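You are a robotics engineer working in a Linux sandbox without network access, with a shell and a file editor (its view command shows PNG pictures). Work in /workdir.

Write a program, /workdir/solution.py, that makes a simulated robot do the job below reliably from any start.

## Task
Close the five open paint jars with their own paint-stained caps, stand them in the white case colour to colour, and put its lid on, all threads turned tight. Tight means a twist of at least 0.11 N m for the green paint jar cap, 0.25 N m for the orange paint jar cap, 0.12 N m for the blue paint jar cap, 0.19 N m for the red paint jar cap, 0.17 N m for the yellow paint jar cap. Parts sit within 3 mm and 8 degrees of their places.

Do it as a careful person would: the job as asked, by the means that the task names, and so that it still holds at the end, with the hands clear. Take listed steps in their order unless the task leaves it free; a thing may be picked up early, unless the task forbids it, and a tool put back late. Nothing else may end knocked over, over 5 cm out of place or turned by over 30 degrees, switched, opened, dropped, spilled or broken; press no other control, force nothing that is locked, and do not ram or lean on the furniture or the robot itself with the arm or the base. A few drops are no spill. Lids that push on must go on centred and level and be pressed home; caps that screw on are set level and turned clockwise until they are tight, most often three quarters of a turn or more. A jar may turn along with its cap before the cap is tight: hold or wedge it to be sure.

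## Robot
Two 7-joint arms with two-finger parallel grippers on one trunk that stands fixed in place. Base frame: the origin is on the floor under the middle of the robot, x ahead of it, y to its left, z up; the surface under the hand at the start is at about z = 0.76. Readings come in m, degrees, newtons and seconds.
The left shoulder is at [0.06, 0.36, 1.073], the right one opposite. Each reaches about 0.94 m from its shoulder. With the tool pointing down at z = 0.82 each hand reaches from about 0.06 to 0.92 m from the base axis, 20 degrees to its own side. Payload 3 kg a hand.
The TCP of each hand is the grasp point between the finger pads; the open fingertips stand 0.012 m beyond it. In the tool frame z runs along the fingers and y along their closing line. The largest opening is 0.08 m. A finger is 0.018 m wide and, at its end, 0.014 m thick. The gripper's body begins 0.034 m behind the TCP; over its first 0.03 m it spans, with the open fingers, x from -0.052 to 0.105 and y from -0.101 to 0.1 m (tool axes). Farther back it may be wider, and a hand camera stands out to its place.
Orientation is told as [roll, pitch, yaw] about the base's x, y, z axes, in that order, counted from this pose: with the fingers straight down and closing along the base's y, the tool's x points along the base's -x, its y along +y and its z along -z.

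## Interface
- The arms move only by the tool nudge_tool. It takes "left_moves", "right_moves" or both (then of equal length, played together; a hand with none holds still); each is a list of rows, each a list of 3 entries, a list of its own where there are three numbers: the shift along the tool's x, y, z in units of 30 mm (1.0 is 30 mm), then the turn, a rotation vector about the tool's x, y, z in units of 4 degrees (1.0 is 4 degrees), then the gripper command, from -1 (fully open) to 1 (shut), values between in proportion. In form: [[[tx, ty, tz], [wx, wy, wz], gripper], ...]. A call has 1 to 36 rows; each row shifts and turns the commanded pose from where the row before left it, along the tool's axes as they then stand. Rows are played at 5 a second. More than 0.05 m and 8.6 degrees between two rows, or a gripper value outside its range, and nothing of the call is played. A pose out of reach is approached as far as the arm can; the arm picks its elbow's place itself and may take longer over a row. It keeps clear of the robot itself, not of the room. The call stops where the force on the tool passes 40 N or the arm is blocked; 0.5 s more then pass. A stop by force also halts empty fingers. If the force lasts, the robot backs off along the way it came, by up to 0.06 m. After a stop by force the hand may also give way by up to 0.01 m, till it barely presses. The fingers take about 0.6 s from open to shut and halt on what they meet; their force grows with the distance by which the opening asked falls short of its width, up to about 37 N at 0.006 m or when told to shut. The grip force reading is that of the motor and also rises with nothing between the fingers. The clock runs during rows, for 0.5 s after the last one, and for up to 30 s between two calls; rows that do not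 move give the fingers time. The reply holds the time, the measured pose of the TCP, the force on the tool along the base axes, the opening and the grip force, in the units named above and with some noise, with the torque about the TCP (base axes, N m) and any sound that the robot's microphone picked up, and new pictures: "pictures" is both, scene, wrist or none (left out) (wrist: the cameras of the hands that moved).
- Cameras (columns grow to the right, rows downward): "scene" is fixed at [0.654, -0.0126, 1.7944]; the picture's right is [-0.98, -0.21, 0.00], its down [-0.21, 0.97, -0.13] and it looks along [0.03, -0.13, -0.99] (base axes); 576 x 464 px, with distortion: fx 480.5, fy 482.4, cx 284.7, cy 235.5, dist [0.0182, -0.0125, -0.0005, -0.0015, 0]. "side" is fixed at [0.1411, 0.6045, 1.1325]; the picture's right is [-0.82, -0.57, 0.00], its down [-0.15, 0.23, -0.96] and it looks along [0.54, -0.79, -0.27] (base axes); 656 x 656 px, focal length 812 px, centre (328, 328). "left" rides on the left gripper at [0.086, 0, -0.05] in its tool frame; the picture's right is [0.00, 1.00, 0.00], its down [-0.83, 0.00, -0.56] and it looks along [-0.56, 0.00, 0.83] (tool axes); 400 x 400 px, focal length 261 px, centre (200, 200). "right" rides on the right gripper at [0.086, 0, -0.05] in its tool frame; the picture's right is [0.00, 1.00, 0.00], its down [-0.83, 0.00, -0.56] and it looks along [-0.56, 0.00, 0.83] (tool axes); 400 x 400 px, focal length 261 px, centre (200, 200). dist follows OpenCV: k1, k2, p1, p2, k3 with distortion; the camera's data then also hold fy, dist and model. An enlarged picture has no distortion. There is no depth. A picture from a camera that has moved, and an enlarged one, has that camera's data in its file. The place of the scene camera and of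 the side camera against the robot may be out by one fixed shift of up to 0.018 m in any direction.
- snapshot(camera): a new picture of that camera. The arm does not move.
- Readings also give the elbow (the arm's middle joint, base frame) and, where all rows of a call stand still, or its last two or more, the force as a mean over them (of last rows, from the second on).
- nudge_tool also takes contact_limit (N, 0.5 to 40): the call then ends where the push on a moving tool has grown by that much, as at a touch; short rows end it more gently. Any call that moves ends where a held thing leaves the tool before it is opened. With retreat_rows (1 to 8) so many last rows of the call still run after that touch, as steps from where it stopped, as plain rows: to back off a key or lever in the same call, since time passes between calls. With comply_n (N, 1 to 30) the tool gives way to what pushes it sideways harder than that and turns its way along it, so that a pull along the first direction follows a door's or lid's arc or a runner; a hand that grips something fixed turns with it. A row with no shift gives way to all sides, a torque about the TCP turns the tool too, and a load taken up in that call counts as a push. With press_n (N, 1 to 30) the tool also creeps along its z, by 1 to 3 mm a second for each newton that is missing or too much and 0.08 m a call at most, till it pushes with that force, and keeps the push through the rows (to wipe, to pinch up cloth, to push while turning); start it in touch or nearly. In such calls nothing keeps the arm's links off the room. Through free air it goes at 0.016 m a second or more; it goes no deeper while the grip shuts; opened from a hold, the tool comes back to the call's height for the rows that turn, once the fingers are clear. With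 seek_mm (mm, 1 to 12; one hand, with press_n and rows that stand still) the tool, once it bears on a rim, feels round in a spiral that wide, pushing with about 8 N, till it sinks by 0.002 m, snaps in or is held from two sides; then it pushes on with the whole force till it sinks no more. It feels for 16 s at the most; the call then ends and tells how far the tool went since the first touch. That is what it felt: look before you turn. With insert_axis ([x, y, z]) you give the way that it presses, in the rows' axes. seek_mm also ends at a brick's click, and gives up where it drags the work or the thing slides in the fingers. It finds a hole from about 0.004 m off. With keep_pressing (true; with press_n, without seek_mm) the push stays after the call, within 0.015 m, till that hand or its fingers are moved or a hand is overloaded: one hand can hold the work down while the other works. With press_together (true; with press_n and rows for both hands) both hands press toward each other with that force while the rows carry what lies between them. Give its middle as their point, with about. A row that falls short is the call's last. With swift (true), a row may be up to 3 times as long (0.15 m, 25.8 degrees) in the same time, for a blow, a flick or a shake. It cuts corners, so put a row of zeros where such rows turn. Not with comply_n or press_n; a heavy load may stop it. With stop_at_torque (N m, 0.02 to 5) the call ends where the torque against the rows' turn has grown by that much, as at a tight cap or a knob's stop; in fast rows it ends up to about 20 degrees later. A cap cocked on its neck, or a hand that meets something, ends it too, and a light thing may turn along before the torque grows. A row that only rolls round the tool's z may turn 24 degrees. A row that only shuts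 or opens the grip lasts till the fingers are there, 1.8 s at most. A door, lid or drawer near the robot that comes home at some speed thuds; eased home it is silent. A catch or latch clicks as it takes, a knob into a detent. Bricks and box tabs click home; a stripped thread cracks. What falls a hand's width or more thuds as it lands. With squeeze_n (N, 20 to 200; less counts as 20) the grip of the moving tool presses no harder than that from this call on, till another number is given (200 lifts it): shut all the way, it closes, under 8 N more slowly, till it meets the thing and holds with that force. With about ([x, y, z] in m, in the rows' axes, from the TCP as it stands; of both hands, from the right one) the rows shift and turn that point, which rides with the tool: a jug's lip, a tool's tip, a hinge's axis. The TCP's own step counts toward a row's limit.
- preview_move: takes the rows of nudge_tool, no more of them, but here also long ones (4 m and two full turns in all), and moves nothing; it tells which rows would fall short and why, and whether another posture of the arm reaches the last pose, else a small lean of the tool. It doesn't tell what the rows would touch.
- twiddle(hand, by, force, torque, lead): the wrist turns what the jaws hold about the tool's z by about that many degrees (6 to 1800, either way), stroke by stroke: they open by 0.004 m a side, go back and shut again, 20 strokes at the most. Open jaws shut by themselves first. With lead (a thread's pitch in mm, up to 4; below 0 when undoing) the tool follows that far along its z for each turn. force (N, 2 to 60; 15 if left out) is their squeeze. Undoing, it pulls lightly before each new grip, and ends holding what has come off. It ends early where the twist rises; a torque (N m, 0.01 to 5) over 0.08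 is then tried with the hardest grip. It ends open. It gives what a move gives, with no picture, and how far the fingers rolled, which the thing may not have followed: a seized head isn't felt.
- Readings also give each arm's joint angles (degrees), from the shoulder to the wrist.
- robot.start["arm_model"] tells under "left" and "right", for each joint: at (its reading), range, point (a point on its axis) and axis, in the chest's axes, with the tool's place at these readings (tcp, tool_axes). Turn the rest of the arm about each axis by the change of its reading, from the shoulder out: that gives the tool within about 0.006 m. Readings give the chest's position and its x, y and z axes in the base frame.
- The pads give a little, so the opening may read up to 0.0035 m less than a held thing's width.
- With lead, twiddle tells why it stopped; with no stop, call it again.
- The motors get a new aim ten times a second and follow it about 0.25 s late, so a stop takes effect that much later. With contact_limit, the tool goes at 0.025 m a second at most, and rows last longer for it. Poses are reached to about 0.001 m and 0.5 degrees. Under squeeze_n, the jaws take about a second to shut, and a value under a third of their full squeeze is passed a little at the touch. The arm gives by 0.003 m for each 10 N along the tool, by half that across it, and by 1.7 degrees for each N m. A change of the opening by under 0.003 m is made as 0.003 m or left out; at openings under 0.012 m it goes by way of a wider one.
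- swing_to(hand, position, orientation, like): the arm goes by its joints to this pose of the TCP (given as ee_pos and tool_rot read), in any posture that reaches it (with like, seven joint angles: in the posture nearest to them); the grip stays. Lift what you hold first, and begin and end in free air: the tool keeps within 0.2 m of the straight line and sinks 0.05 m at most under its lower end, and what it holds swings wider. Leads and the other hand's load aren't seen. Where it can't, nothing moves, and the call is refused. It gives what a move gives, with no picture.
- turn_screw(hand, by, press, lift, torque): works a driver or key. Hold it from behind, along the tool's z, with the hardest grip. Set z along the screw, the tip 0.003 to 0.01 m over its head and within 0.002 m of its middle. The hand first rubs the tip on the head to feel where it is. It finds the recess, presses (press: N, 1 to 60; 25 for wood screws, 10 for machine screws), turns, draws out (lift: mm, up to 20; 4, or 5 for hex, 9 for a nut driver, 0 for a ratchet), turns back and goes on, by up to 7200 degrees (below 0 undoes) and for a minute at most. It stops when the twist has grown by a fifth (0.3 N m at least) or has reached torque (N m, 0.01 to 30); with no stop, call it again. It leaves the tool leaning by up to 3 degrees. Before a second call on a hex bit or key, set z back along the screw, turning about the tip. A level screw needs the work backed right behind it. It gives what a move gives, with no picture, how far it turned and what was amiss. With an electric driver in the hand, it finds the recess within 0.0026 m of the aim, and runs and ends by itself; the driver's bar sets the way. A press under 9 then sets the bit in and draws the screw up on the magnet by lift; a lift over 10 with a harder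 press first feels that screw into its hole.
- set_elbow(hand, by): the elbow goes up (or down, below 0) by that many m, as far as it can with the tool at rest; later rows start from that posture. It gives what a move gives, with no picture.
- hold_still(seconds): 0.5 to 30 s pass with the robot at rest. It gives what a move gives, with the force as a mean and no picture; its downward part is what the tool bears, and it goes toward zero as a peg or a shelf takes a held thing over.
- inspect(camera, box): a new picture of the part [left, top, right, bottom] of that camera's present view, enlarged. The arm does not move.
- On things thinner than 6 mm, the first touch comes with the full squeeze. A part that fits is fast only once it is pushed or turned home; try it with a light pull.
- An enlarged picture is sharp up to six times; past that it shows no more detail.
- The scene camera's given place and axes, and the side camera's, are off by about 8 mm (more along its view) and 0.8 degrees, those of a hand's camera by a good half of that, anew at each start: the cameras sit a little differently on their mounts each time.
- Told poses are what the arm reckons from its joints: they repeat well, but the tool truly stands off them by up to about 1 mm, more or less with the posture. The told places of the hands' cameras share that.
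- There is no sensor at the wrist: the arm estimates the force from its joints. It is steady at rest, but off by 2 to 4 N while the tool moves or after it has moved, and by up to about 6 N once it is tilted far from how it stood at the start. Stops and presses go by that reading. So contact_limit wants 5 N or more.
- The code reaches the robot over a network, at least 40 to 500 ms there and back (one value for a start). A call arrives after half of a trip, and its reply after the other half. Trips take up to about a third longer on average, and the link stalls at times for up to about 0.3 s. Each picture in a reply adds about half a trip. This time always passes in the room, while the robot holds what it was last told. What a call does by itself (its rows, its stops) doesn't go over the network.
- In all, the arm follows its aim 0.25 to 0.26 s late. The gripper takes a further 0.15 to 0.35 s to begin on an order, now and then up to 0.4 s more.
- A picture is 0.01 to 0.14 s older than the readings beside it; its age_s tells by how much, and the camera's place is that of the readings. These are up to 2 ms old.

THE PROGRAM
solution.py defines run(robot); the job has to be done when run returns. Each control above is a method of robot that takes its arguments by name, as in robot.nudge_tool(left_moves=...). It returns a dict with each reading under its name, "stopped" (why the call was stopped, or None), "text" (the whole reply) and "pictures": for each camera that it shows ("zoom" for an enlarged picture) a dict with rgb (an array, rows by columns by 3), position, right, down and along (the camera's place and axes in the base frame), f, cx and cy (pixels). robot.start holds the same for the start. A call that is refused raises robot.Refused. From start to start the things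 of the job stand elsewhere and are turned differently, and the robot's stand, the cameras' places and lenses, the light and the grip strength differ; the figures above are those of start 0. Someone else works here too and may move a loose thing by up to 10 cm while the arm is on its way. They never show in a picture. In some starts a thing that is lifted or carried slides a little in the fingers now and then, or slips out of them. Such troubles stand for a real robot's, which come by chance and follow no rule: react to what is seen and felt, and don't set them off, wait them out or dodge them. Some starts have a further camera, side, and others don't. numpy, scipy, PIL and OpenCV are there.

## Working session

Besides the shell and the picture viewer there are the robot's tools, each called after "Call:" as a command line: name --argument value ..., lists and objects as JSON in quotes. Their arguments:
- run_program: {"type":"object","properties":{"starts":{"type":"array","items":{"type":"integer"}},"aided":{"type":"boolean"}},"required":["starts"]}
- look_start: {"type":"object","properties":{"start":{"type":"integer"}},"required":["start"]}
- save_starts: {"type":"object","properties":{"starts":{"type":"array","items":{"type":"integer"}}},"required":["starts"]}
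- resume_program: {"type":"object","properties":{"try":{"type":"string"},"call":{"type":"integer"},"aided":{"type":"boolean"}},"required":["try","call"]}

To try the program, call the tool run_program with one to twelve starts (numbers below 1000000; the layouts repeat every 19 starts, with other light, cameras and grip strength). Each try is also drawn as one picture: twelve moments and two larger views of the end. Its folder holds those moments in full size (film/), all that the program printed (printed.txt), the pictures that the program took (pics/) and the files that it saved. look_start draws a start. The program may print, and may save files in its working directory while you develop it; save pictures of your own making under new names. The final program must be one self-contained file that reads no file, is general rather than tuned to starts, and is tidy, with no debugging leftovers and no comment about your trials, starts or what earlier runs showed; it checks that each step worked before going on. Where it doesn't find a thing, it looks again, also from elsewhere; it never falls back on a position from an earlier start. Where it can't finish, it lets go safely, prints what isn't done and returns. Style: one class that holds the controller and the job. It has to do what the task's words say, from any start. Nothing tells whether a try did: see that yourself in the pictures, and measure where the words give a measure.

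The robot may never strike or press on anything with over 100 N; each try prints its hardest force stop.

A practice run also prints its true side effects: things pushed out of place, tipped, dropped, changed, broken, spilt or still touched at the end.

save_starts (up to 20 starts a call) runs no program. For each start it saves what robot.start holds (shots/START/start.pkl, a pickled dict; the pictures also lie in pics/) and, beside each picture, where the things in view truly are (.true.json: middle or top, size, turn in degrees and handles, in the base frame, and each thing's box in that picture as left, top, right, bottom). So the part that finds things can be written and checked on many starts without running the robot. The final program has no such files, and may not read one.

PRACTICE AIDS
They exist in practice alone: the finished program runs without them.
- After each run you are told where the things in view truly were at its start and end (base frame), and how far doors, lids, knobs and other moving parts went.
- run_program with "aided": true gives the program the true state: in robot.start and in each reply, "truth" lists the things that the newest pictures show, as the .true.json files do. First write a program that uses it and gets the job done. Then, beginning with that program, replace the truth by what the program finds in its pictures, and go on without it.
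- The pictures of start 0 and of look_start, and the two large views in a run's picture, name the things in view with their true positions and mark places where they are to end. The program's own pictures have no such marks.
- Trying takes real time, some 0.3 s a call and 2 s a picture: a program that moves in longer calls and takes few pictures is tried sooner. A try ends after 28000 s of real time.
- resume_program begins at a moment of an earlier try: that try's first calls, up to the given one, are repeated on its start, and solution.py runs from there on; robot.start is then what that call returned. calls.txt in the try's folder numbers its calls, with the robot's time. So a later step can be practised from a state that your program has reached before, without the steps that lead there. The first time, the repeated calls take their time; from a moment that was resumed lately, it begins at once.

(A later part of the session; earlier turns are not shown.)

Call:
run_program --starts '[40000,40001,40002,40003,40004,40005,40006,40007,40008,40009,40010,40011]'

```text
start 40000: the program ran to its end; ended at 1015 s after 612 calls; force stops 0; side effects: none; picture: runs/043_start40000/film.png
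truly, at the start (base frame, m): paint case middle [0.552, -0.063, 0.769], turned -87.0 degrees; red paint jar middle [0.615, -0.036, 0.779], turned -90.0 degrees; orange paint jar middle [0.615, -0.172, 0.779], turned -90.0 degrees; yellow paint jar middle [0.615, 0.032, 0.779], turned -90.0 degrees; green paint jar middle [0.615, 0.1, 0.779], turned -90.0 degrees; blue paint jar middle [0.626, -0.116, 0.779], turned -86.0 degrees; paint case lid middle [0.575, 0.168, 0.782], turned 178.0 degrees; red paint jar cap middle [0.808, -0.302, 0.766], turned -90.0 degrees; orange paint jar cap middle [0.834, -0.252, 0.766], turned -90.0 degrees; yellow paint jar cap middle [0.808, -0.235, 0.766], turned -90.0 degrees; green paint jar cap middle [0.838, -0.283, 0.766], turned -90.0 degrees; blue paint jar cap middle [0.887, -0.257, 0.766], turned -86.0 degrees; sponge middle [0.56, 0.34, 0.776]; wooden plaque middle [0.68, 0.345, 0.766], turned -86.0 degrees; glue gun trigger middle [0.651, -0.332, 0.78], slid to -0.0 (shut 0.0, open 0.014); mixing cup middle [0.81, 0.29, 0.776], turned -90.0 degrees
truly, at the end (base frame, m): paint case middle [0.553, -0.061, 0.769], turned -87.0 degrees; red paint jar middle [0.548, 0.015, 0.783], turned 101.0 degrees; orange paint jar middle [0.55, -0.023, 0.783], turned 38.0 degrees; yellow paint jar middle [0.553, -0.061, 0.783], turned 95.0 degrees; green paint jar middle [0.555, -0.098, 0.783], turned 42.0 degrees; blue paint jar middle [0.556, -0.136, 0.783], turned 114.0 degrees; paint case lid middle [0.553, -0.06, 0.788], turned 93.0 degrees; red paint jar cap middle [0.548, 0.015, 0.799], turned -31.0 degrees; orange paint jar cap middle [0.55, -0.023, 0.799], turned -82.0 degrees; yellow paint jar cap middle [0.553, -0.061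, 0.799], turned 20.0 degrees; green paint jar cap middle [0.555, -0.098, 0.799], turned -84.0 degrees; blue paint jar cap middle [0.556, -0.136, 0.799], turned 24.0 degrees; sponge middle [0.56, 0.34, 0.776]; glue gun middle [0.666, -0.316, 0.782], turned 7.0 degrees; glue gun trigger middle [0.651, -0.332, 0.78], slid to -0.0 (shut 0.0, open 0.014); rear axle middle [0.608, -0.527, 0.772], turned to 0.0 degrees (shut 0.0, open 360.0)
truly, parts that move: glue gun trigger slides from 0 (shut) to 14 (open) mm: -0 at the start, -0 to -0 on the way, -0 at the end; rear axle turns from 0 (shut) to 360 (open) degrees: 0 at the start, 0 to 0 on the way, 0 at the end; glue gun stand turns from 0 (shut) to 80 (open) degrees: 0 at the start, 0 to 0 on the way, 0 at the end; steel box lid turns from 0 (shut) to 105 (open) degrees: -0 at the start, -0 to -0 on the way, -0 at the end
Done: the jars are closed tight, in the case and under the lid.

start 40001: the program ran to its end; ended at 1026 s after 561 calls; force stops 1, the hardest at 40 N; side effects: none; picture: runs/043_start40001/film.png
truly, at the start (base frame, m): paint case middle [0.503, -0.165, 0.769], turned -70.0 degrees; red paint jar middle [0.615, -0.136, 0.779], turned -90.0 degrees; orange paint jar middle [0.615, -0.272, 0.779], turned -90.0 degrees; yellow paint jar middle [0.615, -0.068, 0.779], turned -90.0 degrees; green paint jar middle [0.615, 0.0, 0.779], turned -90.0 degrees; blue paint jar middle [0.615, -0.204, 0.779], turned -90.0 degrees; paint case lid middle [0.551, 0.06, 0.782], turned -87.0 degrees; red paint jar cap middle [0.808, -0.402, 0.766], turned -90.0 degrees; orange paint jar cap middle [0.834, -0.352, 0.766], turned -90.0 degrees; yellow paint jar cap middle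 [0.808, -0.335, 0.766], turned -90.0 degrees; green paint jar cap middle [0.838, -0.383, 0.766], turned -90.0 degrees; blue paint jar cap middle [0.865, -0.364, 0.766], turned -90.0 degrees; sponge middle [0.56, 0.24, 0.776]; wooden plaque middle [0.68, 0.245, 0.766], turned -86.0 degrees; mixing cup middle [0.81, 0.19, 0.776], turned -90.0 degrees; glue gun trigger middle [0.651, -0.432, 0.78], slid to -0.0 (shut 0.0, open 0.014)
truly, at the end (base frame, m): paint case middle [0.504, -0.166, 0.769], turned -70.0 degrees; red paint jar middle [0.479, -0.095, 0.783], turned 60.0 degrees; orange paint jar middle [0.491, -0.129, 0.783], turned 81.0 degrees; yellow paint jar middle [0.504, -0.165, 0.783], turned 85.0 degrees; green paint jar middle [0.517, -0.202, 0.783], turned 143.0 degrees; blue paint jar middle [0.531, -0.238, 0.783], turned 90.0 degrees; paint case lid middle [0.505, -0.166, 0.788], turned -70.0 degrees; red paint jar cap middle [0.479, -0.095, 0.799], turned 23.0 degrees; orange paint jar cap middle [0.491, -0.129, 0.799], turned -19.0 degrees; yellow paint jar cap middle [0.504, -0.165, 0.799], turned -38.0 degrees; green paint jar cap middle [0.517, -0.202, 0.799], turned 116.0 degrees; blue paint jar cap middle [0.531, -0.238, 0.799], turned -6.0 degrees; sanding block middle [0.565, 0.42, 0.775], turned -96.0 degrees; sponge middle [0.56, 0.24, 0.776]; glue gun trigger middle [0.651, -0.432, 0.78], slid to -0.0 (shut 0.0, open 0.014); glue gun middle [0.666, -0.416, 0.782], turned 7.0 degrees
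truly, parts that move: glue gun trigger slides from 0 (shut) to 14 (open) mm: -0 at the start, -0 to -0 on the way, -0 at the end; glue gun stand turns from 0 (shut) to 80 (open) degrees: 0 at the start, 0 to 0 on the way, 0 at the end; steel box lid turns from 0 (shut) to 105 (open) degrees: -0 at the start, -0 to -0 on the way, -0 at the end
Done: the jars are closed tight, in the case and under the lid.

start 40002: the program ran to its end; ended at 1433 s after 730 calls; force stops 0; side effects: none; picture: runs/043_start40002/film.png
truly, at the start (base frame, m): paint case middle [0.465, -0.12, 0.769], turned -76.0 degrees; red paint jar middle [0.565, -0.086, 0.779], turned -90.0 degrees; orange paint jar middle [0.565, -0.222, 0.779], turned -90.0 degrees; yellow paint jar middle [0.565, -0.018, 0.779], turned -90.0 degrees; green paint jar middle [0.565, 0.05, 0.779], turned -90.0 degrees; blue paint jar middle [0.565, -0.154, 0.779], turned -90.0 degrees; paint case lid middle [0.473, 0.115, 0.782], turned -92.0 degrees; red paint jar cap middle [0.758, -0.352, 0.766], turned -90.0 degrees; orange paint jar cap middle [0.784, -0.302, 0.766], turned -90.0 degrees; yellow paint jar cap middle [0.758, -0.285, 0.766], turned -90.0 degrees; green paint jar cap middle [0.788, -0.333, 0.766], turned -90.0 degrees; blue paint jar cap middle [0.815, -0.314, 0.766], turned -90.0 degrees; sponge middle [0.51, 0.29, 0.776]; wooden plaque middle [0.63, 0.295, 0.766], turned -86.0 degrees; glue gun trigger middle [0.601, -0.382, 0.78], slid to -0.0 (shut 0.0, open 0.014); glue gun middle [0.617, -0.366, 0.782], turned 7.0 degrees
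truly, at the end (base frame, m): paint case middle [0.465, -0.12, 0.769], turned -75.0 degrees; red paint jar middle [0.447, -0.046, 0.783], turned 61.0 degrees; orange paint jar middle [0.456, -0.082, 0.783], turned 86.0 degrees; yellow paint jar middle [0.465, -0.119, 0.783], turned 55.0 degrees; green paint jar middle [0.476, -0.157, 0.783], turned -64.0 degrees; blue paint jar middle [0.485, -0.193, 0.783], turned 57.0 degrees; paint case lid middle [0.466, -0.12, 0.788], turned -75.0 degrees; red paint jar cap middle [0.447, -0.046, 0.799], turned -79.0 degrees; orange paint jar cap middle [0.456, -0.082, 0.799], turned -5.0 degrees; yellow paint jar cap middle [0.465, -0.119, 0.799], turned -48.0 degrees; green paint jar cap middle [0.476, -0.157, 0.799], turned 166.0 degrees; blue paint jar cap middle [0.485, -0.193, 0.799], turned -112.0 degrees; sponge middle [0.51, 0.29, 0.776]; sanding block middle [0.515, 0.47, 0.775], turned -96.0 degrees; glue gun middle [0.617, -0.366, 0.782], turned 7.0 degrees; glue gun trigger middle [0.601, -0.382, 0.78], slid to -0.0 (shut 0.0, open 0.014)
truly, parts that move: glue gun trigger slides from 0 (shut) to 14 (open) mm: -0 at the start, -0 to -0 on the way, -0 at the end; glue gun stand turns from 0 (shut) to 80 (open) degrees: 0 at the start, 0 to 0 on the way, 0 at the end; steel box lid turns from 0 (shut) to 105 (open) degrees: -0 at the start, -0 to -0 on the way, -0 at the end; rear axle turns from 0 (shut) to 360 (open) degrees: 0 at the start, 0 to 0 on the way, 0 at the end
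973 s: the right hand was stopped: stopped in row 6 (right hand): the held thing left the tool; the commanded pose is now the measured one
Done: the jars are closed tight, in the case and under the lid.

start 40003: the program ran to its end; ended at 1228 s after 652 calls; force stops 0; side effects: none; picture: runs/043_start40003/film.png
truly, at the start (base frame, m): paint case middle [0.482, -0.094, 0.769], turned 77.0 degrees; red paint jar middle [0.565, -0.036, 0.779], turned -90.0 degrees; orange paint jar middle [0.565, -0.172, 0.779], turned -90.0 degrees; yellow paint jar middle [0.565, 0.032, 0.779], turned -90.0 degrees; green paint jar middle [0.565, 0.1, 0.779], turned -90.0 degrees; blue paint jar middle [0.566, -0.121, 0.779], turned -84.0 degrees; paint case lid middle [0.457, 0.16, 0.782], turned -77.0 degrees; red paint jar cap middle [0.758, -0.302, 0.766], turned -90.0 degrees; orange paint jar cap middle [0.784, -0.252, 0.766], turned -90.0 degrees; yellow paint jar cap middle [0.758, -0.235, 0.766], turned -90.0 degrees; green paint jar cap middle [0.788, -0.283, 0.766], turned -90.0 degrees; blue paint jar cap middle [0.83, -0.256, 0.766], turned -84.0 degrees; glue gun trigger middle [0.601, -0.332, 0.78], slid to -0.0 (shut 0.0, open 0.014); glue gun stand middle [0.68, -0.335, 0.79], turned to 0.0 degrees (shut 0.0, open 80.0); glue gun middle [0.616, -0.316, 0.782], turned 7.0 degrees; clay saucer middle [0.701, -0.356, 0.767], turned -90.0 degrees
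truly, at the end (base frame, m): paint case middle [0.483, -0.094, 0.769], turned 77.0 degrees; red paint jar middle [0.466, -0.168, 0.783], turned 0.0 degrees; orange paint jar middle [0.474, -0.131, 0.783], turned 121.0 degrees; yellow paint jar middle [0.482, -0.093, 0.783], turned 23.0 degrees; green paint jar middle [0.491, -0.057, 0.783], turned 9.0 degrees; blue paint jar middle [0.5, -0.021, 0.783], turned 82.0 degrees; paint case lid middle [0.483, -0.095, 0.788], turned -103.0 degrees; red paint jar cap middle [0.466, -0.168, 0.799], turned -27.0 degrees; orange paint jar cap middle [0.474, -0.131, 0.799], turned -27.0 degrees; yellow paint jar cap middle [0.482, -0.093, 0.799], turned -48.0 degrees; green paint jar cap middle [0.491, -0.057, 0.799], turned -108.0 degrees; blue paint jar cap middle [0.5, -0.021, 0.799], turned -14.0 degrees; sponge middle [0.51, 0.34, 0.776]; glue gun middle [0.616, -0.316, 0.782], turned 7.0 degrees; glue gun trigger middle [0.601, -0.332, 0.78], slid to -0.0 (shut 0.0, open 0.014); sanding block middle [0.515, 0.52, 0.775], turned -96.0 degrees
truly, parts that move: glue gun trigger slides from 0 (shut) to 14 (open) mm: -0 at the start, -0 to -0 on the way, -0 at the end; glue gun stand turns from 0 (shut) to 80 (open) degrees: 0 at the start, 0 to 0 on the way, 0 at the end; rear axle turns from 0 (shut) to 360 (open) degrees: 0 at the start, 0 to 0 on the way, 0 at the end; steel box lid turns from 0 (shut) to 105 (open) degrees: -0 at the start, -0 to -0 on the way, -0 at the end
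997 s: the right hand was stopped: stopped in row 4 (right hand): the held thing left the tool; the commanded pose is now the measured one
Done: the jars are closed tight, in the case and under the lid.

start 40004: the program ran to its end; ended at 973 s after 561 calls; force stops 0; side effects: none; picture: runs/043_start40004/film.png
truly, at the start (base frame, m): paint case middle [0.573, -0.211, 0.769], turned -111.0 degrees; red paint jar middle [0.665, -0.136, 0.779], turned -90.0 degrees; orange paint jar middle [0.665, -0.272, 0.779], turned -90.0 degrees; yellow paint jar middle [0.665, -0.068, 0.779], turned -90.0 degrees; green paint jar middle [0.665, 0.0, 0.779], turned -90.0 degrees; blue paint jar middle [0.666, -0.207, 0.779], turned -87.0 degrees; paint case lid middle [0.554, 0.012, 0.782], turned -90.0 degrees; red paint jar cap middle [0.858, -0.402, 0.766], turned -90.0 degrees; orange paint jar cap middle [0.884, -0.352, 0.766], turned -90.0 degrees; yellow paint jar cap middle [0.858, -0.335, 0.766], turned -90.0 degrees; green paint jar cap middle [0.888, -0.383, 0.766], turned -90.0 degrees; blue paint jar cap middle [0.924, -0.352, 0.766], turned -87.0 degrees; glue gun trigger middle [0.701, -0.432, 0.78], slid to -0.0 (shut 0.0, open 0.014); glue gun middle [0.717, -0.416, 0.782], turned 7.0 degrees; glue gun stand middle [0.78, -0.435, 0.79], turned to 0.0 degrees (shut 0.0, open 80.0); rear axle middle [0.658, -0.627, 0.772], turned to 0.0 degrees (shut 0.0, open 360.0)
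truly, at the end (base frame, m): paint case middle [0.573, -0.21, 0.769], turned -111.0 degrees; red paint jar middle [0.601, -0.138, 0.783], turned -6.0 degrees; orange paint jar middle [0.587, -0.174, 0.783], turned 56.0 degrees; yellow paint jar middle [0.573, -0.209, 0.783], turned 26.0 degrees; green paint jar middle [0.56, -0.246, 0.783], turned 17.0 degrees; blue paint jar middle [0.545, -0.282, 0.783], turned 45.0 degrees; paint case lid middle [0.574, -0.21, 0.788], turned -111.0 degrees; red paint jar cap middle [0.601, -0.138, 0.799], turned -46.0 degrees; orange paint jar cap middle [0.587, -0.174, 0.799], turned -55.0 degrees; yellow paint jar cap middle [0.573, -0.209, 0.799], turned -55.0 degrees; green paint jar cap middle [0.56, -0.246, 0.799], turned -23.0 degrees; blue paint jar cap middle [0.545, -0.282, 0.799], turned -27.0 degrees; sanding block middle [0.615, 0.42, 0.775], turned -96.0 degrees; sponge middle [0.61, 0.24, 0.776]; glue gun trigger middle [0.701, -0.432, 0.78], slid to -0.0 (shut 0.0, open 0.014); glue gun middle [0.717, -0.416, 0.782], turned 7.0 degrees
truly, parts that move: glue gun trigger slides from 0 (shut) to 14 (open) mm: -0 at the start, -0 to -0 on the way, -0 at the end; glue gun stand turns from 0 (shut) to 80 (open) degrees: 0 at the start, 0 to 0 on the way, 0 at the end; rear axle turns from 0 (shut) to 360 (open) degrees: 0 at the start, 0 to 0 on the way, 0 at the end; steel box lid turns from 0 (shut) to 105 (open) degrees: -0 at the start, -0 to -0 on the way, -0 at the end
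Done: the jars are closed tight, in the case and under the lid.

start 40005: the program ran to its end; ended at 1122 s after 643 calls; force stops 0; side effects: none; picture: runs/043_start40005/film.png
truly, at the start (base frame, m): paint case middle [0.471, -0.098, 0.769], turned -101.0 degrees; red paint jar middle [0.565, -0.036, 0.779], turned -90.0 degrees; orange paint jar middle [0.565, -0.172, 0.779], turned -90.0 degrees; yellow paint jar middle [0.565, 0.032, 0.779], turned -90.0 degrees; green paint jar middle [0.565, 0.1, 0.779], turned -90.0 degrees; blue paint jar middle [0.565, -0.104, 0.779], turned -90.0 degrees; paint case lid middle [0.491, 0.162, 0.782], turned -80.0 degrees; red paint jar cap middle [0.758, -0.302, 0.766], turned -90.0 degrees; orange paint jar cap middle [0.784, -0.252, 0.766], turned -90.0 degrees; yellow paint jar cap middle [0.758, -0.235, 0.766], turned -90.0 degrees; green paint jar cap middle [0.788, -0.283, 0.766], turned -90.0 degrees; blue paint jar cap middle [0.815, -0.264, 0.766], turned -90.0 degrees; glue gun trigger middle [0.601, -0.332, 0.78], slid to -0.0 (shut 0.0, open 0.014); glue gun middle [0.616, -0.316, 0.782], turned 7.0 degrees; glue gun stand middle [0.68, -0.335, 0.79], turned to 0.0 degrees (shut 0.0, open 80.0); sponge middle [0.51, 0.34, 0.776]
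truly, at the end (base frame, m): paint case middle [0.471, -0.097, 0.769], turned -101.0 degrees; red paint jar middle [0.485, -0.021, 0.783], turned 28.0 degrees; orange paint jar middle [0.479, -0.058, 0.783], turned 55.0 degrees; yellow paint jar middle [0.471, -0.096, 0.783], turned 37.0 degrees; green paint jar middle [0.464, -0.135, 0.783], turned 157.0 degrees; blue paint jar middle [0.458, -0.172, 0.783], turned 32.0 degrees; paint case lid middle [0.471, -0.096, 0.788], turned -101.0 degrees; red paint jar cap middle [0.485, -0.021, 0.799], turned -106.0 degrees; orange paint jar cap middle [0.479, -0.058, 0.799], turned -29.0 degrees; yellow paint jar cap middle [0.471, -0.096, 0.799], turned -75.0 degrees; green paint jar cap middle [0.464, -0.135, 0.799], turned 139.0 degrees; blue paint jar cap middle [0.458, -0.172, 0.799], turned -134.0 degrees; sponge middle [0.51, 0.34, 0.776]; glue gun middle [0.616, -0.316, 0.782], turned 7.0 degrees; glue gun trigger middle [0.601, -0.332, 0.78], slid to -0.0 (shut 0.0, open 0.014); sanding block middle [0.515, 0.52, 0.775], turned -96.0 degrees
truly, parts that move: glue gun trigger slides from 0 (shut) to 14 (open) mm: -0 at the start, -0 to -0 on the way, -0 at the end; glue gun stand turns from 0 (shut) to 80 (open) degrees: 0 at the start, 0 to 0 on the way, 0 at the end; rear axle turns from 0 (shut) to 360 (open) degrees: 0 at the start, 0 to 0 on the way, 0 at the end; steel box lid turns from 0 (shut) to 105 (open) degrees: -0 at the start, -0 to -0 on the way, -0 at the end
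903 s: the right hand was stopped: stopped in row 5 (right hand): the held thing left the tool; the commanded pose is now the measured one
Done: the jars are closed tight, in the case and under the lid.

start 40006: the program ran to its end; ended at 1272 s after 641 calls; force stops 0; side effects: none; picture: runs/043_start40006/film.png
truly, at the start (base frame, m): paint case middle [0.457, -0.131, 0.769], turned -85.0 degrees; red paint jar middle [0.565, -0.086, 0.779], turned -90.0 degrees; orange paint jar middle [0.565, -0.222, 0.779], turned -90.0 degrees; yellow paint jar middle [0.565, -0.018, 0.779], turned -90.0 degrees; green paint jar middle [0.565, 0.05, 0.779], turned -90.0 degrees; blue paint jar middle [0.565, -0.154, 0.779], turned -90.0 degrees; paint case lid middle [0.47, 0.112, 0.782], turned -104.0 degrees; red paint jar cap middle [0.758, -0.352, 0.766], turned -90.0 degrees; orange paint jar cap middle [0.784, -0.302, 0.766], turned -90.0 degrees; yellow paint jar cap middle [0.758, -0.285, 0.766], turned -90.0 degrees; green paint jar cap middle [0.788, -0.333, 0.766], turned -90.0 degrees; blue paint jar cap middle [0.815, -0.314, 0.766], turned -90.0 degrees; sponge middle [0.51, 0.29, 0.776]; glue gun stand middle [0.68, -0.385, 0.79], turned to 0.0 degrees (shut 0.0, open 80.0); glue gun trigger middle [0.601, -0.382, 0.78], slid to -0.0 (shut 0.0, open 0.014); wooden plaque middle [0.63, 0.295, 0.766], turned -86.0 degrees
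truly, at the end (base frame, m): paint case middle [0.456, -0.131, 0.769], turned -85.0 degrees; red paint jar middle [0.448, -0.055, 0.783], turned 54.0 degrees; orange paint jar middle [0.452, -0.093, 0.783], turned 17.0 degrees; yellow paint jar middle [0.457, -0.13, 0.783], turned 48.0 degrees; green paint jar middle [0.459, -0.17, 0.783], turned 41.0 degrees; blue paint jar middle [0.463, -0.207, 0.783], turned 49.0 degrees; paint case lid middle [0.456, -0.131, 0.788], turned -84.0 degrees; red paint jar cap middle [0.448, -0.055, 0.799], turned -87.0 degrees; orange paint jar cap middle [0.452, -0.093, 0.799], turned -77.0 degrees; yellow paint jar cap middle [0.457, -0.13, 0.799], turned -88.0 degrees; green paint jar cap middle [0.459, -0.17, 0.799], turned -89.0 degrees; blue paint jar cap middle [0.463, -0.207, 0.799], turned -119.0 degrees; sponge middle [0.51, 0.29, 0.776]; sanding block middle [0.515, 0.47, 0.775], turned -96.0 degrees; glue gun middle [0.616, -0.366, 0.782], turned 7.0 degrees; glue gun trigger middle [0.601, -0.382, 0.78], slid to -0.0 (shut 0.0, open 0.014)
truly, parts that move: glue gun stand turns from 0 (shut) to 80 (open) degrees: 0 at the start, 0 to 0 on the way, 0 at the end; glue gun trigger slides from 0 (shut) to 14 (open) mm: -0 at the start, -0 to -0 on the way, -0 at the end; steel box lid turns from 0 (shut) to 105 (open) degrees: -0 at the start, -0 to -0 on the way, -0 at the end; rear axle turns from 0 (shut) to 360 (open) degrees: 0 at the start, 0 to 0 on the way, 0 at the end
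356 s: the left hand met something beside the orange jar
538 s: the right arm finds no way to its next posture
Done: the jars are closed tight, in the case and under the lid.

start 40007: the program ran to its end; ended at 999 s after 582 calls; force stops 0; side effects: none; picture: runs/043_start40007/film.png
truly, at the start (base frame, m): paint case middle [0.453, -0.094, 0.769], turned -107.0 degrees; red paint jar middle [0.565, -0.036, 0.779], turned -90.0 degrees; orange paint jar middle [0.565, -0.172, 0.779], turned -90.0 degrees; yellow paint jar middle [0.565, 0.032, 0.779], turned -90.0 degrees; green paint jar middle [0.565, 0.1, 0.779], turned -90.0 degrees; blue paint jar middle [0.565, -0.104, 0.779], turned -90.0 degrees; paint case lid middle [0.451, 0.139, 0.782], turned -75.0 degrees; red paint jar cap middle [0.758, -0.302, 0.766], turned -90.0 degrees; orange paint jar cap middle [0.784, -0.252, 0.766], turned -90.0 degrees; yellow paint jar cap middle [0.758, -0.235, 0.766], turned -90.0 degrees; green paint jar cap middle [0.788, -0.283, 0.766], turned -90.0 degrees; blue paint jar cap middle [0.815, -0.264, 0.766], turned -90.0 degrees; glue gun stand middle [0.68, -0.335, 0.79], turned to 0.0 degrees (shut 0.0, open 80.0); glue gun trigger middle [0.601, -0.332, 0.78], slid to -0.0 (shut 0.0, open 0.014); glue gun middle [0.616, -0.316, 0.782], turned 7.0 degrees; clay saucer middle [0.701, -0.356, 0.767], turned -90.0 degrees
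truly, at the end (base frame, m): paint case middle [0.455, -0.094, 0.769], turned -107.0 degrees; red paint jar middle [0.475, -0.021, 0.783], turned 39.0 degrees; orange paint jar middle [0.466, -0.057, 0.783], turned 35.0 degrees; yellow paint jar middle [0.455, -0.093, 0.783], turned 30.0 degrees; green paint jar middle [0.444, -0.13, 0.783], turned 14.0 degrees; blue paint jar middle [0.433, -0.168, 0.783], turned 22.0 degrees; paint case lid middle [0.455, -0.094, 0.788], turned -106.0 degrees; red paint jar cap middle [0.475, -0.021, 0.799], turned 8.0 degrees; orange paint jar cap middle [0.466, -0.057, 0.799], turned -50.0 degrees; yellow paint jar cap middle [0.455, -0.093, 0.799], turned -81.0 degrees; green paint jar cap middle [0.444, -0.13, 0.799], turned -112.0 degrees; blue paint jar cap middle [0.433, -0.168, 0.799], turned -141.0 degrees; sponge middle [0.51, 0.34, 0.776]; glue gun middle [0.616, -0.316, 0.782], turned 7.0 degrees; glue gun trigger middle [0.601, -0.332, 0.78], slid to -0.0 (shut 0.0, open 0.014); sanding block middle [0.515, 0.52, 0.775], turned -96.0 degrees
truly, parts that move: glue gun stand turns from 0 (shut) to 80 (open) degrees: 0 at the start, 0 to 0 on the way, 0 at the end; glue gun trigger slides from 0 (shut) to 14 (open) mm: -0 at the start, -0 to -0 on the way, -0 at the end; rear axle turns from 0 (shut) to 360 (open) degrees: 0 at the start, 0 to 0 on the way, 0 at the end; steel box lid turns from 0 (shut) to 105 (open) degrees: -0 at the start, -0 to -0 on the way, -0 at the end
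Done: the jars are closed tight, in the case and under the lid.

start 40008: the program ran to its end; ended at 1226 s after 656 calls; force stops 0; side effects: none; picture: runs/043_start40008/film.png
truly, at the start (base frame, m): paint case middle [0.459, -0.055, 0.769], turned -99.0 degrees; red paint jar middle [0.565, 0.014, 0.779], turned -90.0 degrees; orange paint jar middle [0.565, -0.122, 0.779], turned -90.0 degrees; yellow paint jar middle [0.565, 0.082, 0.779], turned -90.0 degrees; green paint jar middle [0.565, 0.15, 0.779], turned -90.0 degrees; blue paint jar middle [0.578, -0.047, 0.779], turned -89.0 degrees; paint case lid middle [0.461, 0.217, 0.782], turned -85.0 degrees; red paint jar cap middle [0.758, -0.252, 0.766], turned -90.0 degrees; orange paint jar cap middle [0.784, -0.202, 0.766], turned -90.0 degrees; yellow paint jar cap middle [0.758, -0.185, 0.766], turned -90.0 degrees; green paint jar cap middle [0.788, -0.233, 0.766], turned -90.0 degrees; blue paint jar cap middle [0.83, -0.203, 0.766], turned -89.0 degrees; glue gun trigger middle [0.601, -0.282, 0.78], slid to -0.0 (shut 0.0, open 0.014); glue gun middle [0.616, -0.266, 0.782], turned 7.0 degrees; glue gun stand middle [0.68, -0.285, 0.79], turned to 0.0 degrees (shut 0.0, open 80.0); clay saucer middle [0.701, -0.306, 0.767], turned -90.0 degrees
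truly, at the end (base frame, m): paint case middle [0.459, -0.055, 0.769], turned -99.0 degrees; red paint jar middle [0.47, 0.019, 0.783], turned 32.0 degrees; orange paint jar middle [0.465, -0.018, 0.783], turned 34.0 degrees; yellow paint jar middle [0.459, -0.056, 0.783], turned 21.0 degrees; green paint jar middle [0.453, -0.094, 0.783], turned 19.0 degrees; blue paint jar middle [0.446, -0.13, 0.783], turned 30.0 degrees; paint case lid middle [0.459, -0.056, 0.788], turned -99.0 degrees; red paint jar cap middle [0.47, 0.019, 0.799], turned -97.0 degrees; orange paint jar cap middle [0.465, -0.018, 0.799], turned -75.0 degrees; yellow paint jar cap middle [0.459, -0.056, 0.799], turned -43.0 degrees; green paint jar cap middle [0.453, -0.094, 0.799], turned -104.0 degrees; blue paint jar cap middle [0.446, -0.13, 0.799], turned -131.0 degrees; sponge middle [0.51, 0.39, 0.776]; glue gun middle [0.616, -0.266, 0.782], turned 7.0 degrees; rear axle middle [0.558, -0.477, 0.772], turned to 0.0 degrees (shut 0.0, open 360.0); glue gun trigger middle [0.601, -0.282, 0.78], slid to -0.0 (shut 0.0, open 0.014)
truly, parts that move: glue gun trigger slides from 0 (shut) to 14 (open) mm: -0 at the start, -0 to -0 on the way, -0 at the end; glue gun stand turns from 0 (shut) to 80 (open) degrees: 0 at the start, 0 to 0 on the way, 0 at the end; rear axle turns from 0 (shut) to 360 (open) degrees: 0 at the start, 0 to 0 on the way, 0 at the end; steel box lid turns from 0 (shut) to 105 (open) degrees: -0 at the start, -0 to -0 on the way, -0 at the end
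1046 s: the left hand was stopped: stopped in row 4 (left hand): the held thing left the tool; the commanded pose is now the measured one
Done: the jars are closed tight, in the case and under the lid.

start 40009: the program ran to its end; ended at 1086 s after 573 calls; force stops 0; side effects: none; picture: runs/043_start40009/film.png
truly, at the start (base frame, m): paint case middle [0.529, -0.092, 0.769], turned -94.0 degrees; red paint jar middle [0.615, -0.086, 0.779], turned -90.0 degrees; orange paint jar middle [0.615, -0.222, 0.779], turned -90.0 degrees; yellow paint jar middle [0.615, -0.018, 0.779], turned -90.0 degrees; green paint jar middle [0.615, 0.05, 0.779], turned -90.0 degrees; blue paint jar middle [0.638, -0.147, 0.779], turned -89.0 degrees; paint case lid middle [0.599, 0.165, 0.782], turned 176.0 degrees; red paint jar cap middle [0.808, -0.352, 0.766], turned -90.0 degrees; orange paint jar cap middle [0.834, -0.302, 0.766], turned -90.0 degrees; yellow paint jar cap middle [0.808, -0.285, 0.766], turned -90.0 degrees; green paint jar cap middle [0.838, -0.333, 0.766], turned -90.0 degrees; blue paint jar cap middle [0.89, -0.304, 0.766], turned -89.0 degrees; sponge middle [0.56, 0.29, 0.776]; wooden plaque middle [0.68, 0.295, 0.766], turned -86.0 degrees; mixing cup middle [0.81, 0.24, 0.776], turned -90.0 degrees; mixing cup middle [0.805, 0.315, 0.776], turned -90.0 degrees
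truly, at the end (base frame, m): paint case middle [0.531, -0.093, 0.769], turned -93.0 degrees; red paint jar middle [0.535, -0.017, 0.783], turned 63.0 degrees; orange paint jar middle [0.534, -0.055, 0.783], turned 58.0 degrees; yellow paint jar middle [0.531, -0.094, 0.783], turned 38.0 degrees; green paint jar middle [0.529, -0.131, 0.783], turned 63.0 degrees; blue paint jar middle [0.527, -0.169, 0.783], turned 43.0 degrees; paint case lid middle [0.531, -0.093, 0.788], turned 87.0 degrees; red paint jar cap middle [0.535, -0.017, 0.799], turned 32.0 degrees; orange paint jar cap middle [0.534, -0.055, 0.799], turned -67.0 degrees; yellow paint jar cap middle [0.531, -0.094, 0.799], turned -39.0 degrees; green paint jar cap middle [0.529, -0.131, 0.799], turned -70.0 degrees; blue paint jar cap middle [0.527, -0.169, 0.799], turned -38.0 degrees; sponge middle [0.56, 0.29, 0.776]; sanding block middle [0.565, 0.47, 0.775], turned -96.0 degrees; glue gun middle [0.666, -0.366, 0.782], turned 7.0 degrees; glue gun trigger middle [0.651, -0.382, 0.78], slid to -0.0 (shut 0.0, open 0.014)
truly, parts that move: glue gun trigger slides from 0 (shut) to 14 (open) mm: -0 at the start, -0 to -0 on the way, -0 at the end; glue gun stand turns from 0 (shut) to 80 (open) degrees: 0 at the start, 0 to 0 on the way, 0 at the end; steel box lid turns from 0 (shut) to 105 (open) degrees: -0 at the start, -0 to -0 on the way, -0 at the end; rear axle turns from 0 (shut) to 360 (open) degrees: 0 at the start, 0 to 0 on the way, 0 at the end
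Done: the jars are closed tight, in the case and under the lid.

start 40010: the program ran to its end; ended at 1178 s after 662 calls; force stops 0; side effects: none; picture: runs/043_start40010/film.png
truly, at the start (base frame, m): paint case middle [0.462, -0.072, 0.769], turned -118.0 degrees; red paint jar middle [0.565, -0.036, 0.779], turned -90.0 degrees; orange paint jar middle [0.565, -0.172, 0.779], turned -90.0 degrees; yellow paint jar middle [0.565, 0.032, 0.779], turned -90.0 degrees; green paint jar middle [0.565, 0.1, 0.779], turned -90.0 degrees; blue paint jar middle [0.565, -0.104, 0.779], turned -90.0 degrees; paint case lid middle [0.56, 0.195, 0.782], turned -179.0 degrees; red paint jar cap middle [0.758, -0.302, 0.766], turned -90.0 degrees; orange paint jar cap middle [0.784, -0.252, 0.766], turned -90.0 degrees; yellow paint jar cap middle [0.758, -0.235, 0.766], turned -90.0 degrees; green paint jar cap middle [0.788, -0.283, 0.766], turned -90.0 degrees; blue paint jar cap middle [0.815, -0.264, 0.766], turned -90.0 degrees; glue gun trigger middle [0.601, -0.332, 0.78], slid to -0.0 (shut 0.0, open 0.014); glue gun middle [0.616, -0.316, 0.782], turned 7.0 degrees; glue gun stand middle [0.68, -0.335, 0.79], turned to 0.0 degrees (shut 0.0, open 80.0); toy wheel middle [0.684, -0.138, 0.763], turned -90.0 degrees
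truly, at the end (base frame, m): paint case middle [0.462, -0.071, 0.769], turned -118.0 degrees; red paint jar middle [0.498, -0.003, 0.783], turned 13.0 degrees; orange paint jar middle [0.48, -0.037, 0.783], turned 25.0 degrees; yellow paint jar middle [0.461, -0.071, 0.783], turned 18.0 degrees; green paint jar middle [0.443, -0.106, 0.783], turned 11.0 degrees; blue paint jar middle [0.425, -0.139, 0.783], turned 39.0 degrees; paint case lid middle [0.462, -0.071, 0.788], turned -118.0 degrees; red paint jar cap middle [0.498, -0.003, 0.799], turned -121.0 degrees; orange paint jar cap middle [0.48, -0.037, 0.799], turned -61.0 degrees; yellow paint jar cap middle [0.461, -0.071, 0.799], turned -93.0 degrees; green paint jar cap middle [0.443, -0.106, 0.799], turned -115.0 degrees; blue paint jar cap middle [0.425, -0.139, 0.799], turned -128.0 degrees; sponge middle [0.51, 0.34, 0.776]; glue gun middle [0.616, -0.316, 0.782], turned 7.0 degrees; glue gun trigger middle [0.601, -0.332, 0.78], slid to -0.0 (shut 0.0, open 0.014); sanding block middle [0.515, 0.52, 0.775], turned -96.0 degrees
truly, parts that move: glue gun trigger slides from 0 (shut) to 14 (open) mm: -0 at the start, -0 to -0 on the way, -0 at the end; glue gun stand turns from 0 (shut) to 80 (open) degrees: 0 at the start, 0 to 0 on the way, 0 at the end; rear axle turns from 0 (shut) to 360 (open) degrees: 0 at the start, 0 to 0 on the way, 0 at the end; steel box lid turns from 0 (shut) to 105 (open) degrees: -0 at the start, -0 to -0 on the way, -0 at the end
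Done: the jars are closed tight, in the case and under the lid.

start 40011: the program ran to its end; ended at 1130 s after 678 calls; force stops 0; side effects: none; picture: runs/043_start40011/film.png
truly, at the start (base frame, m): paint case middle [0.508, -0.031, 0.769], turned -105.0 degrees; red paint jar middle [0.615, 0.014, 0.779], turned -90.0 degrees; orange paint jar middle [0.615, -0.122, 0.779], turned -90.0 degrees; yellow paint jar middle [0.615, 0.082, 0.779], turned -90.0 degrees; green paint jar middle [0.615, 0.15, 0.779], turned -90.0 degrees; blue paint jar middle [0.615, -0.054, 0.779], turned -90.0 degrees; paint case lid middle [0.622, 0.256, 0.782], turned -180.0 degrees; red paint jar cap middle [0.808, -0.252, 0.766], turned -90.0 degrees; orange paint jar cap middle [0.834, -0.202, 0.766], turned -90.0 degrees; yellow paint jar cap middle [0.808, -0.185, 0.766], turned -90.0 degrees; green paint jar cap middle [0.838, -0.233, 0.766], turned -90.0 degrees; blue paint jar cap middle [0.865, -0.214, 0.766], turned -90.0 degrees; glue gun trigger middle [0.651, -0.282, 0.78], slid to -0.0 (shut 0.0, open 0.014); glue gun stand middle [0.73, -0.285, 0.79], turned to 0.0 degrees (shut 0.0, open 80.0); glue gun middle [0.666, -0.266, 0.782], turned 7.0 degrees; sponge middle [0.56, 0.39, 0.776]
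truly, at the end (base frame, m): paint case middle [0.508, -0.028, 0.769], turned -105.0 degrees; red paint jar middle [0.528, 0.045, 0.783], turned 20.0 degrees; orange paint jar middle [0.519, 0.009, 0.783], turned 50.0 degrees; yellow paint jar middle [0.508, -0.027, 0.783], turned 21.0 degrees; green paint jar middle [0.499, -0.064, 0.783], turned 26.0 degrees; blue paint jar middle [0.488, -0.101, 0.783], turned 21.0 degrees; paint case lid middle [0.509, -0.028, 0.788], turned -105.0 degrees; red paint jar cap middle [0.528, 0.045, 0.799], turned -107.0 degrees; orange paint jar cap middle [0.519, 0.009, 0.799], turned 145.0 degrees; yellow paint jar cap middle [0.508, -0.027, 0.799], turned -49.0 degrees; green paint jar cap middle [0.499, -0.064, 0.799], turned -102.0 degrees; blue paint jar cap middle [0.488, -0.101, 0.799], turned -51.0 degrees; sponge middle [0.56, 0.39, 0.776]; rear axle middle [0.608, -0.477, 0.772], turned to 0.0 degrees (shut 0.0, open 360.0); glue gun middle [0.666, -0.266, 0.782], turned 7.0 degrees; glue gun trigger middle [0.651, -0.282, 0.78], slid to -0.0 (shut 0.0, open 0.014)
truly, parts that move: glue gun trigger slides from 0 (shut) to 14 (open) mm: -0 at the start, -0 to -0 on the way, -0 at the end; glue gun stand turns from 0 (shut) to 80 (open) degrees: 0 at the start, 0 to 0 on the way, 0 at the end; rear axle turns from 0 (shut) to 360 (open) degrees: 0 at the start, 0 to 0 on the way, 0 at the end; steel box lid turns from 0 (shut) to 105 (open) degrees: -0 at the start, -0 to -0 on the way, -0 at the end
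Done: the jars are closed tight, in the case and under the lid.
```

```bash
cd /workdir; cmp solution.py dev/final_043.py && echo same; ls runs/043_start40001; grep -iE "stop|force|limit" runs/043_start40001/calls.txt | head; echo; awk '$2>505 && $2<575' runs/043_start40006/calls.txt | cut -c1-120; python - <<'EOF'
print([(n,n%19) for n in range(40012,40024)])
EOF
```

```text
same
calls.txt
film
film.png
pics
printed.txt
solution.py

247 505.7 s nudge_tool
248 506.0 s snapshot
249 506.4 s inspect
250 509.5 s nudge_tool
251 509.8 s snapshot
252 510.2 s inspect
253 513.7 s nudge_tool
254 514.0 s snapshot
255 514.4 s inspect
256 517.9 s nudge_tool
257 518.2 s snapshot
258 518.6 s inspect
259 523.5 s nudge_tool
260 527.0 s nudge_tool
261 527.3 s inspect
262 528.5 s nudge_tool
263 532.5 s nudge_tool
264 534.1 s nudge_tool
265 537.9 s nudge_tool
266 540.8 s nudge_tool
267 542.8 s nudge_tool
268 547.9 s nudge_tool
269 549.3 s nudge_tool
270 550.4 s nudge_tool
271 552.4 s nudge_tool
272 556.8 s swing_to
273 558.4 s nudge_tool
274 561.4 s nudge_tool
275 561.7 s inspect
276 562.1 s inspect
277 562.5 s inspect
278 562.9 s inspect
279 564.1 s inspect
280 566.4 s nudge_tool
281 567.4 s nudge_tool
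282 567.7 s inspect
283 571.1 s nudge_tool
284 572.1 s nudge_tool
[(40012, 17), (40013, 18), (40014, 0), (40015, 1), (40016, 2), (40017, 3), (40018, 4), (40019, 5), (40020, 6), (40021, 7), (40022, 8), (40023, 9)]
```

View /workdir/runs/043_start40008/film.png

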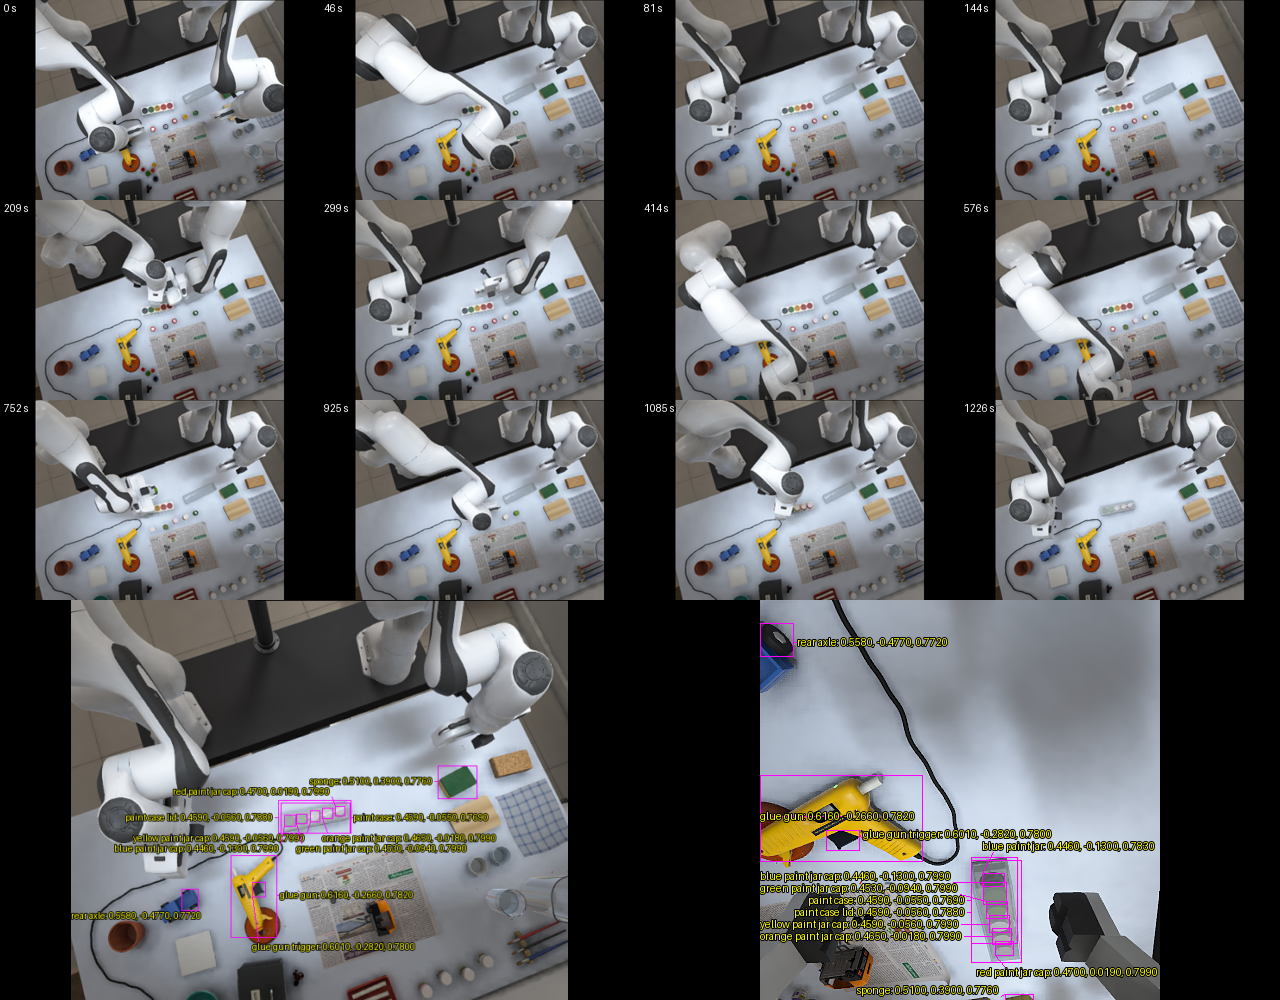

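```bash
cd /workdir && cmp solution.py dev/final_043.py && echo same && wc -l solution.py && python3 -m py_compile solution.py && echo ok
```

```text
same
1592 solution.py
ok
```

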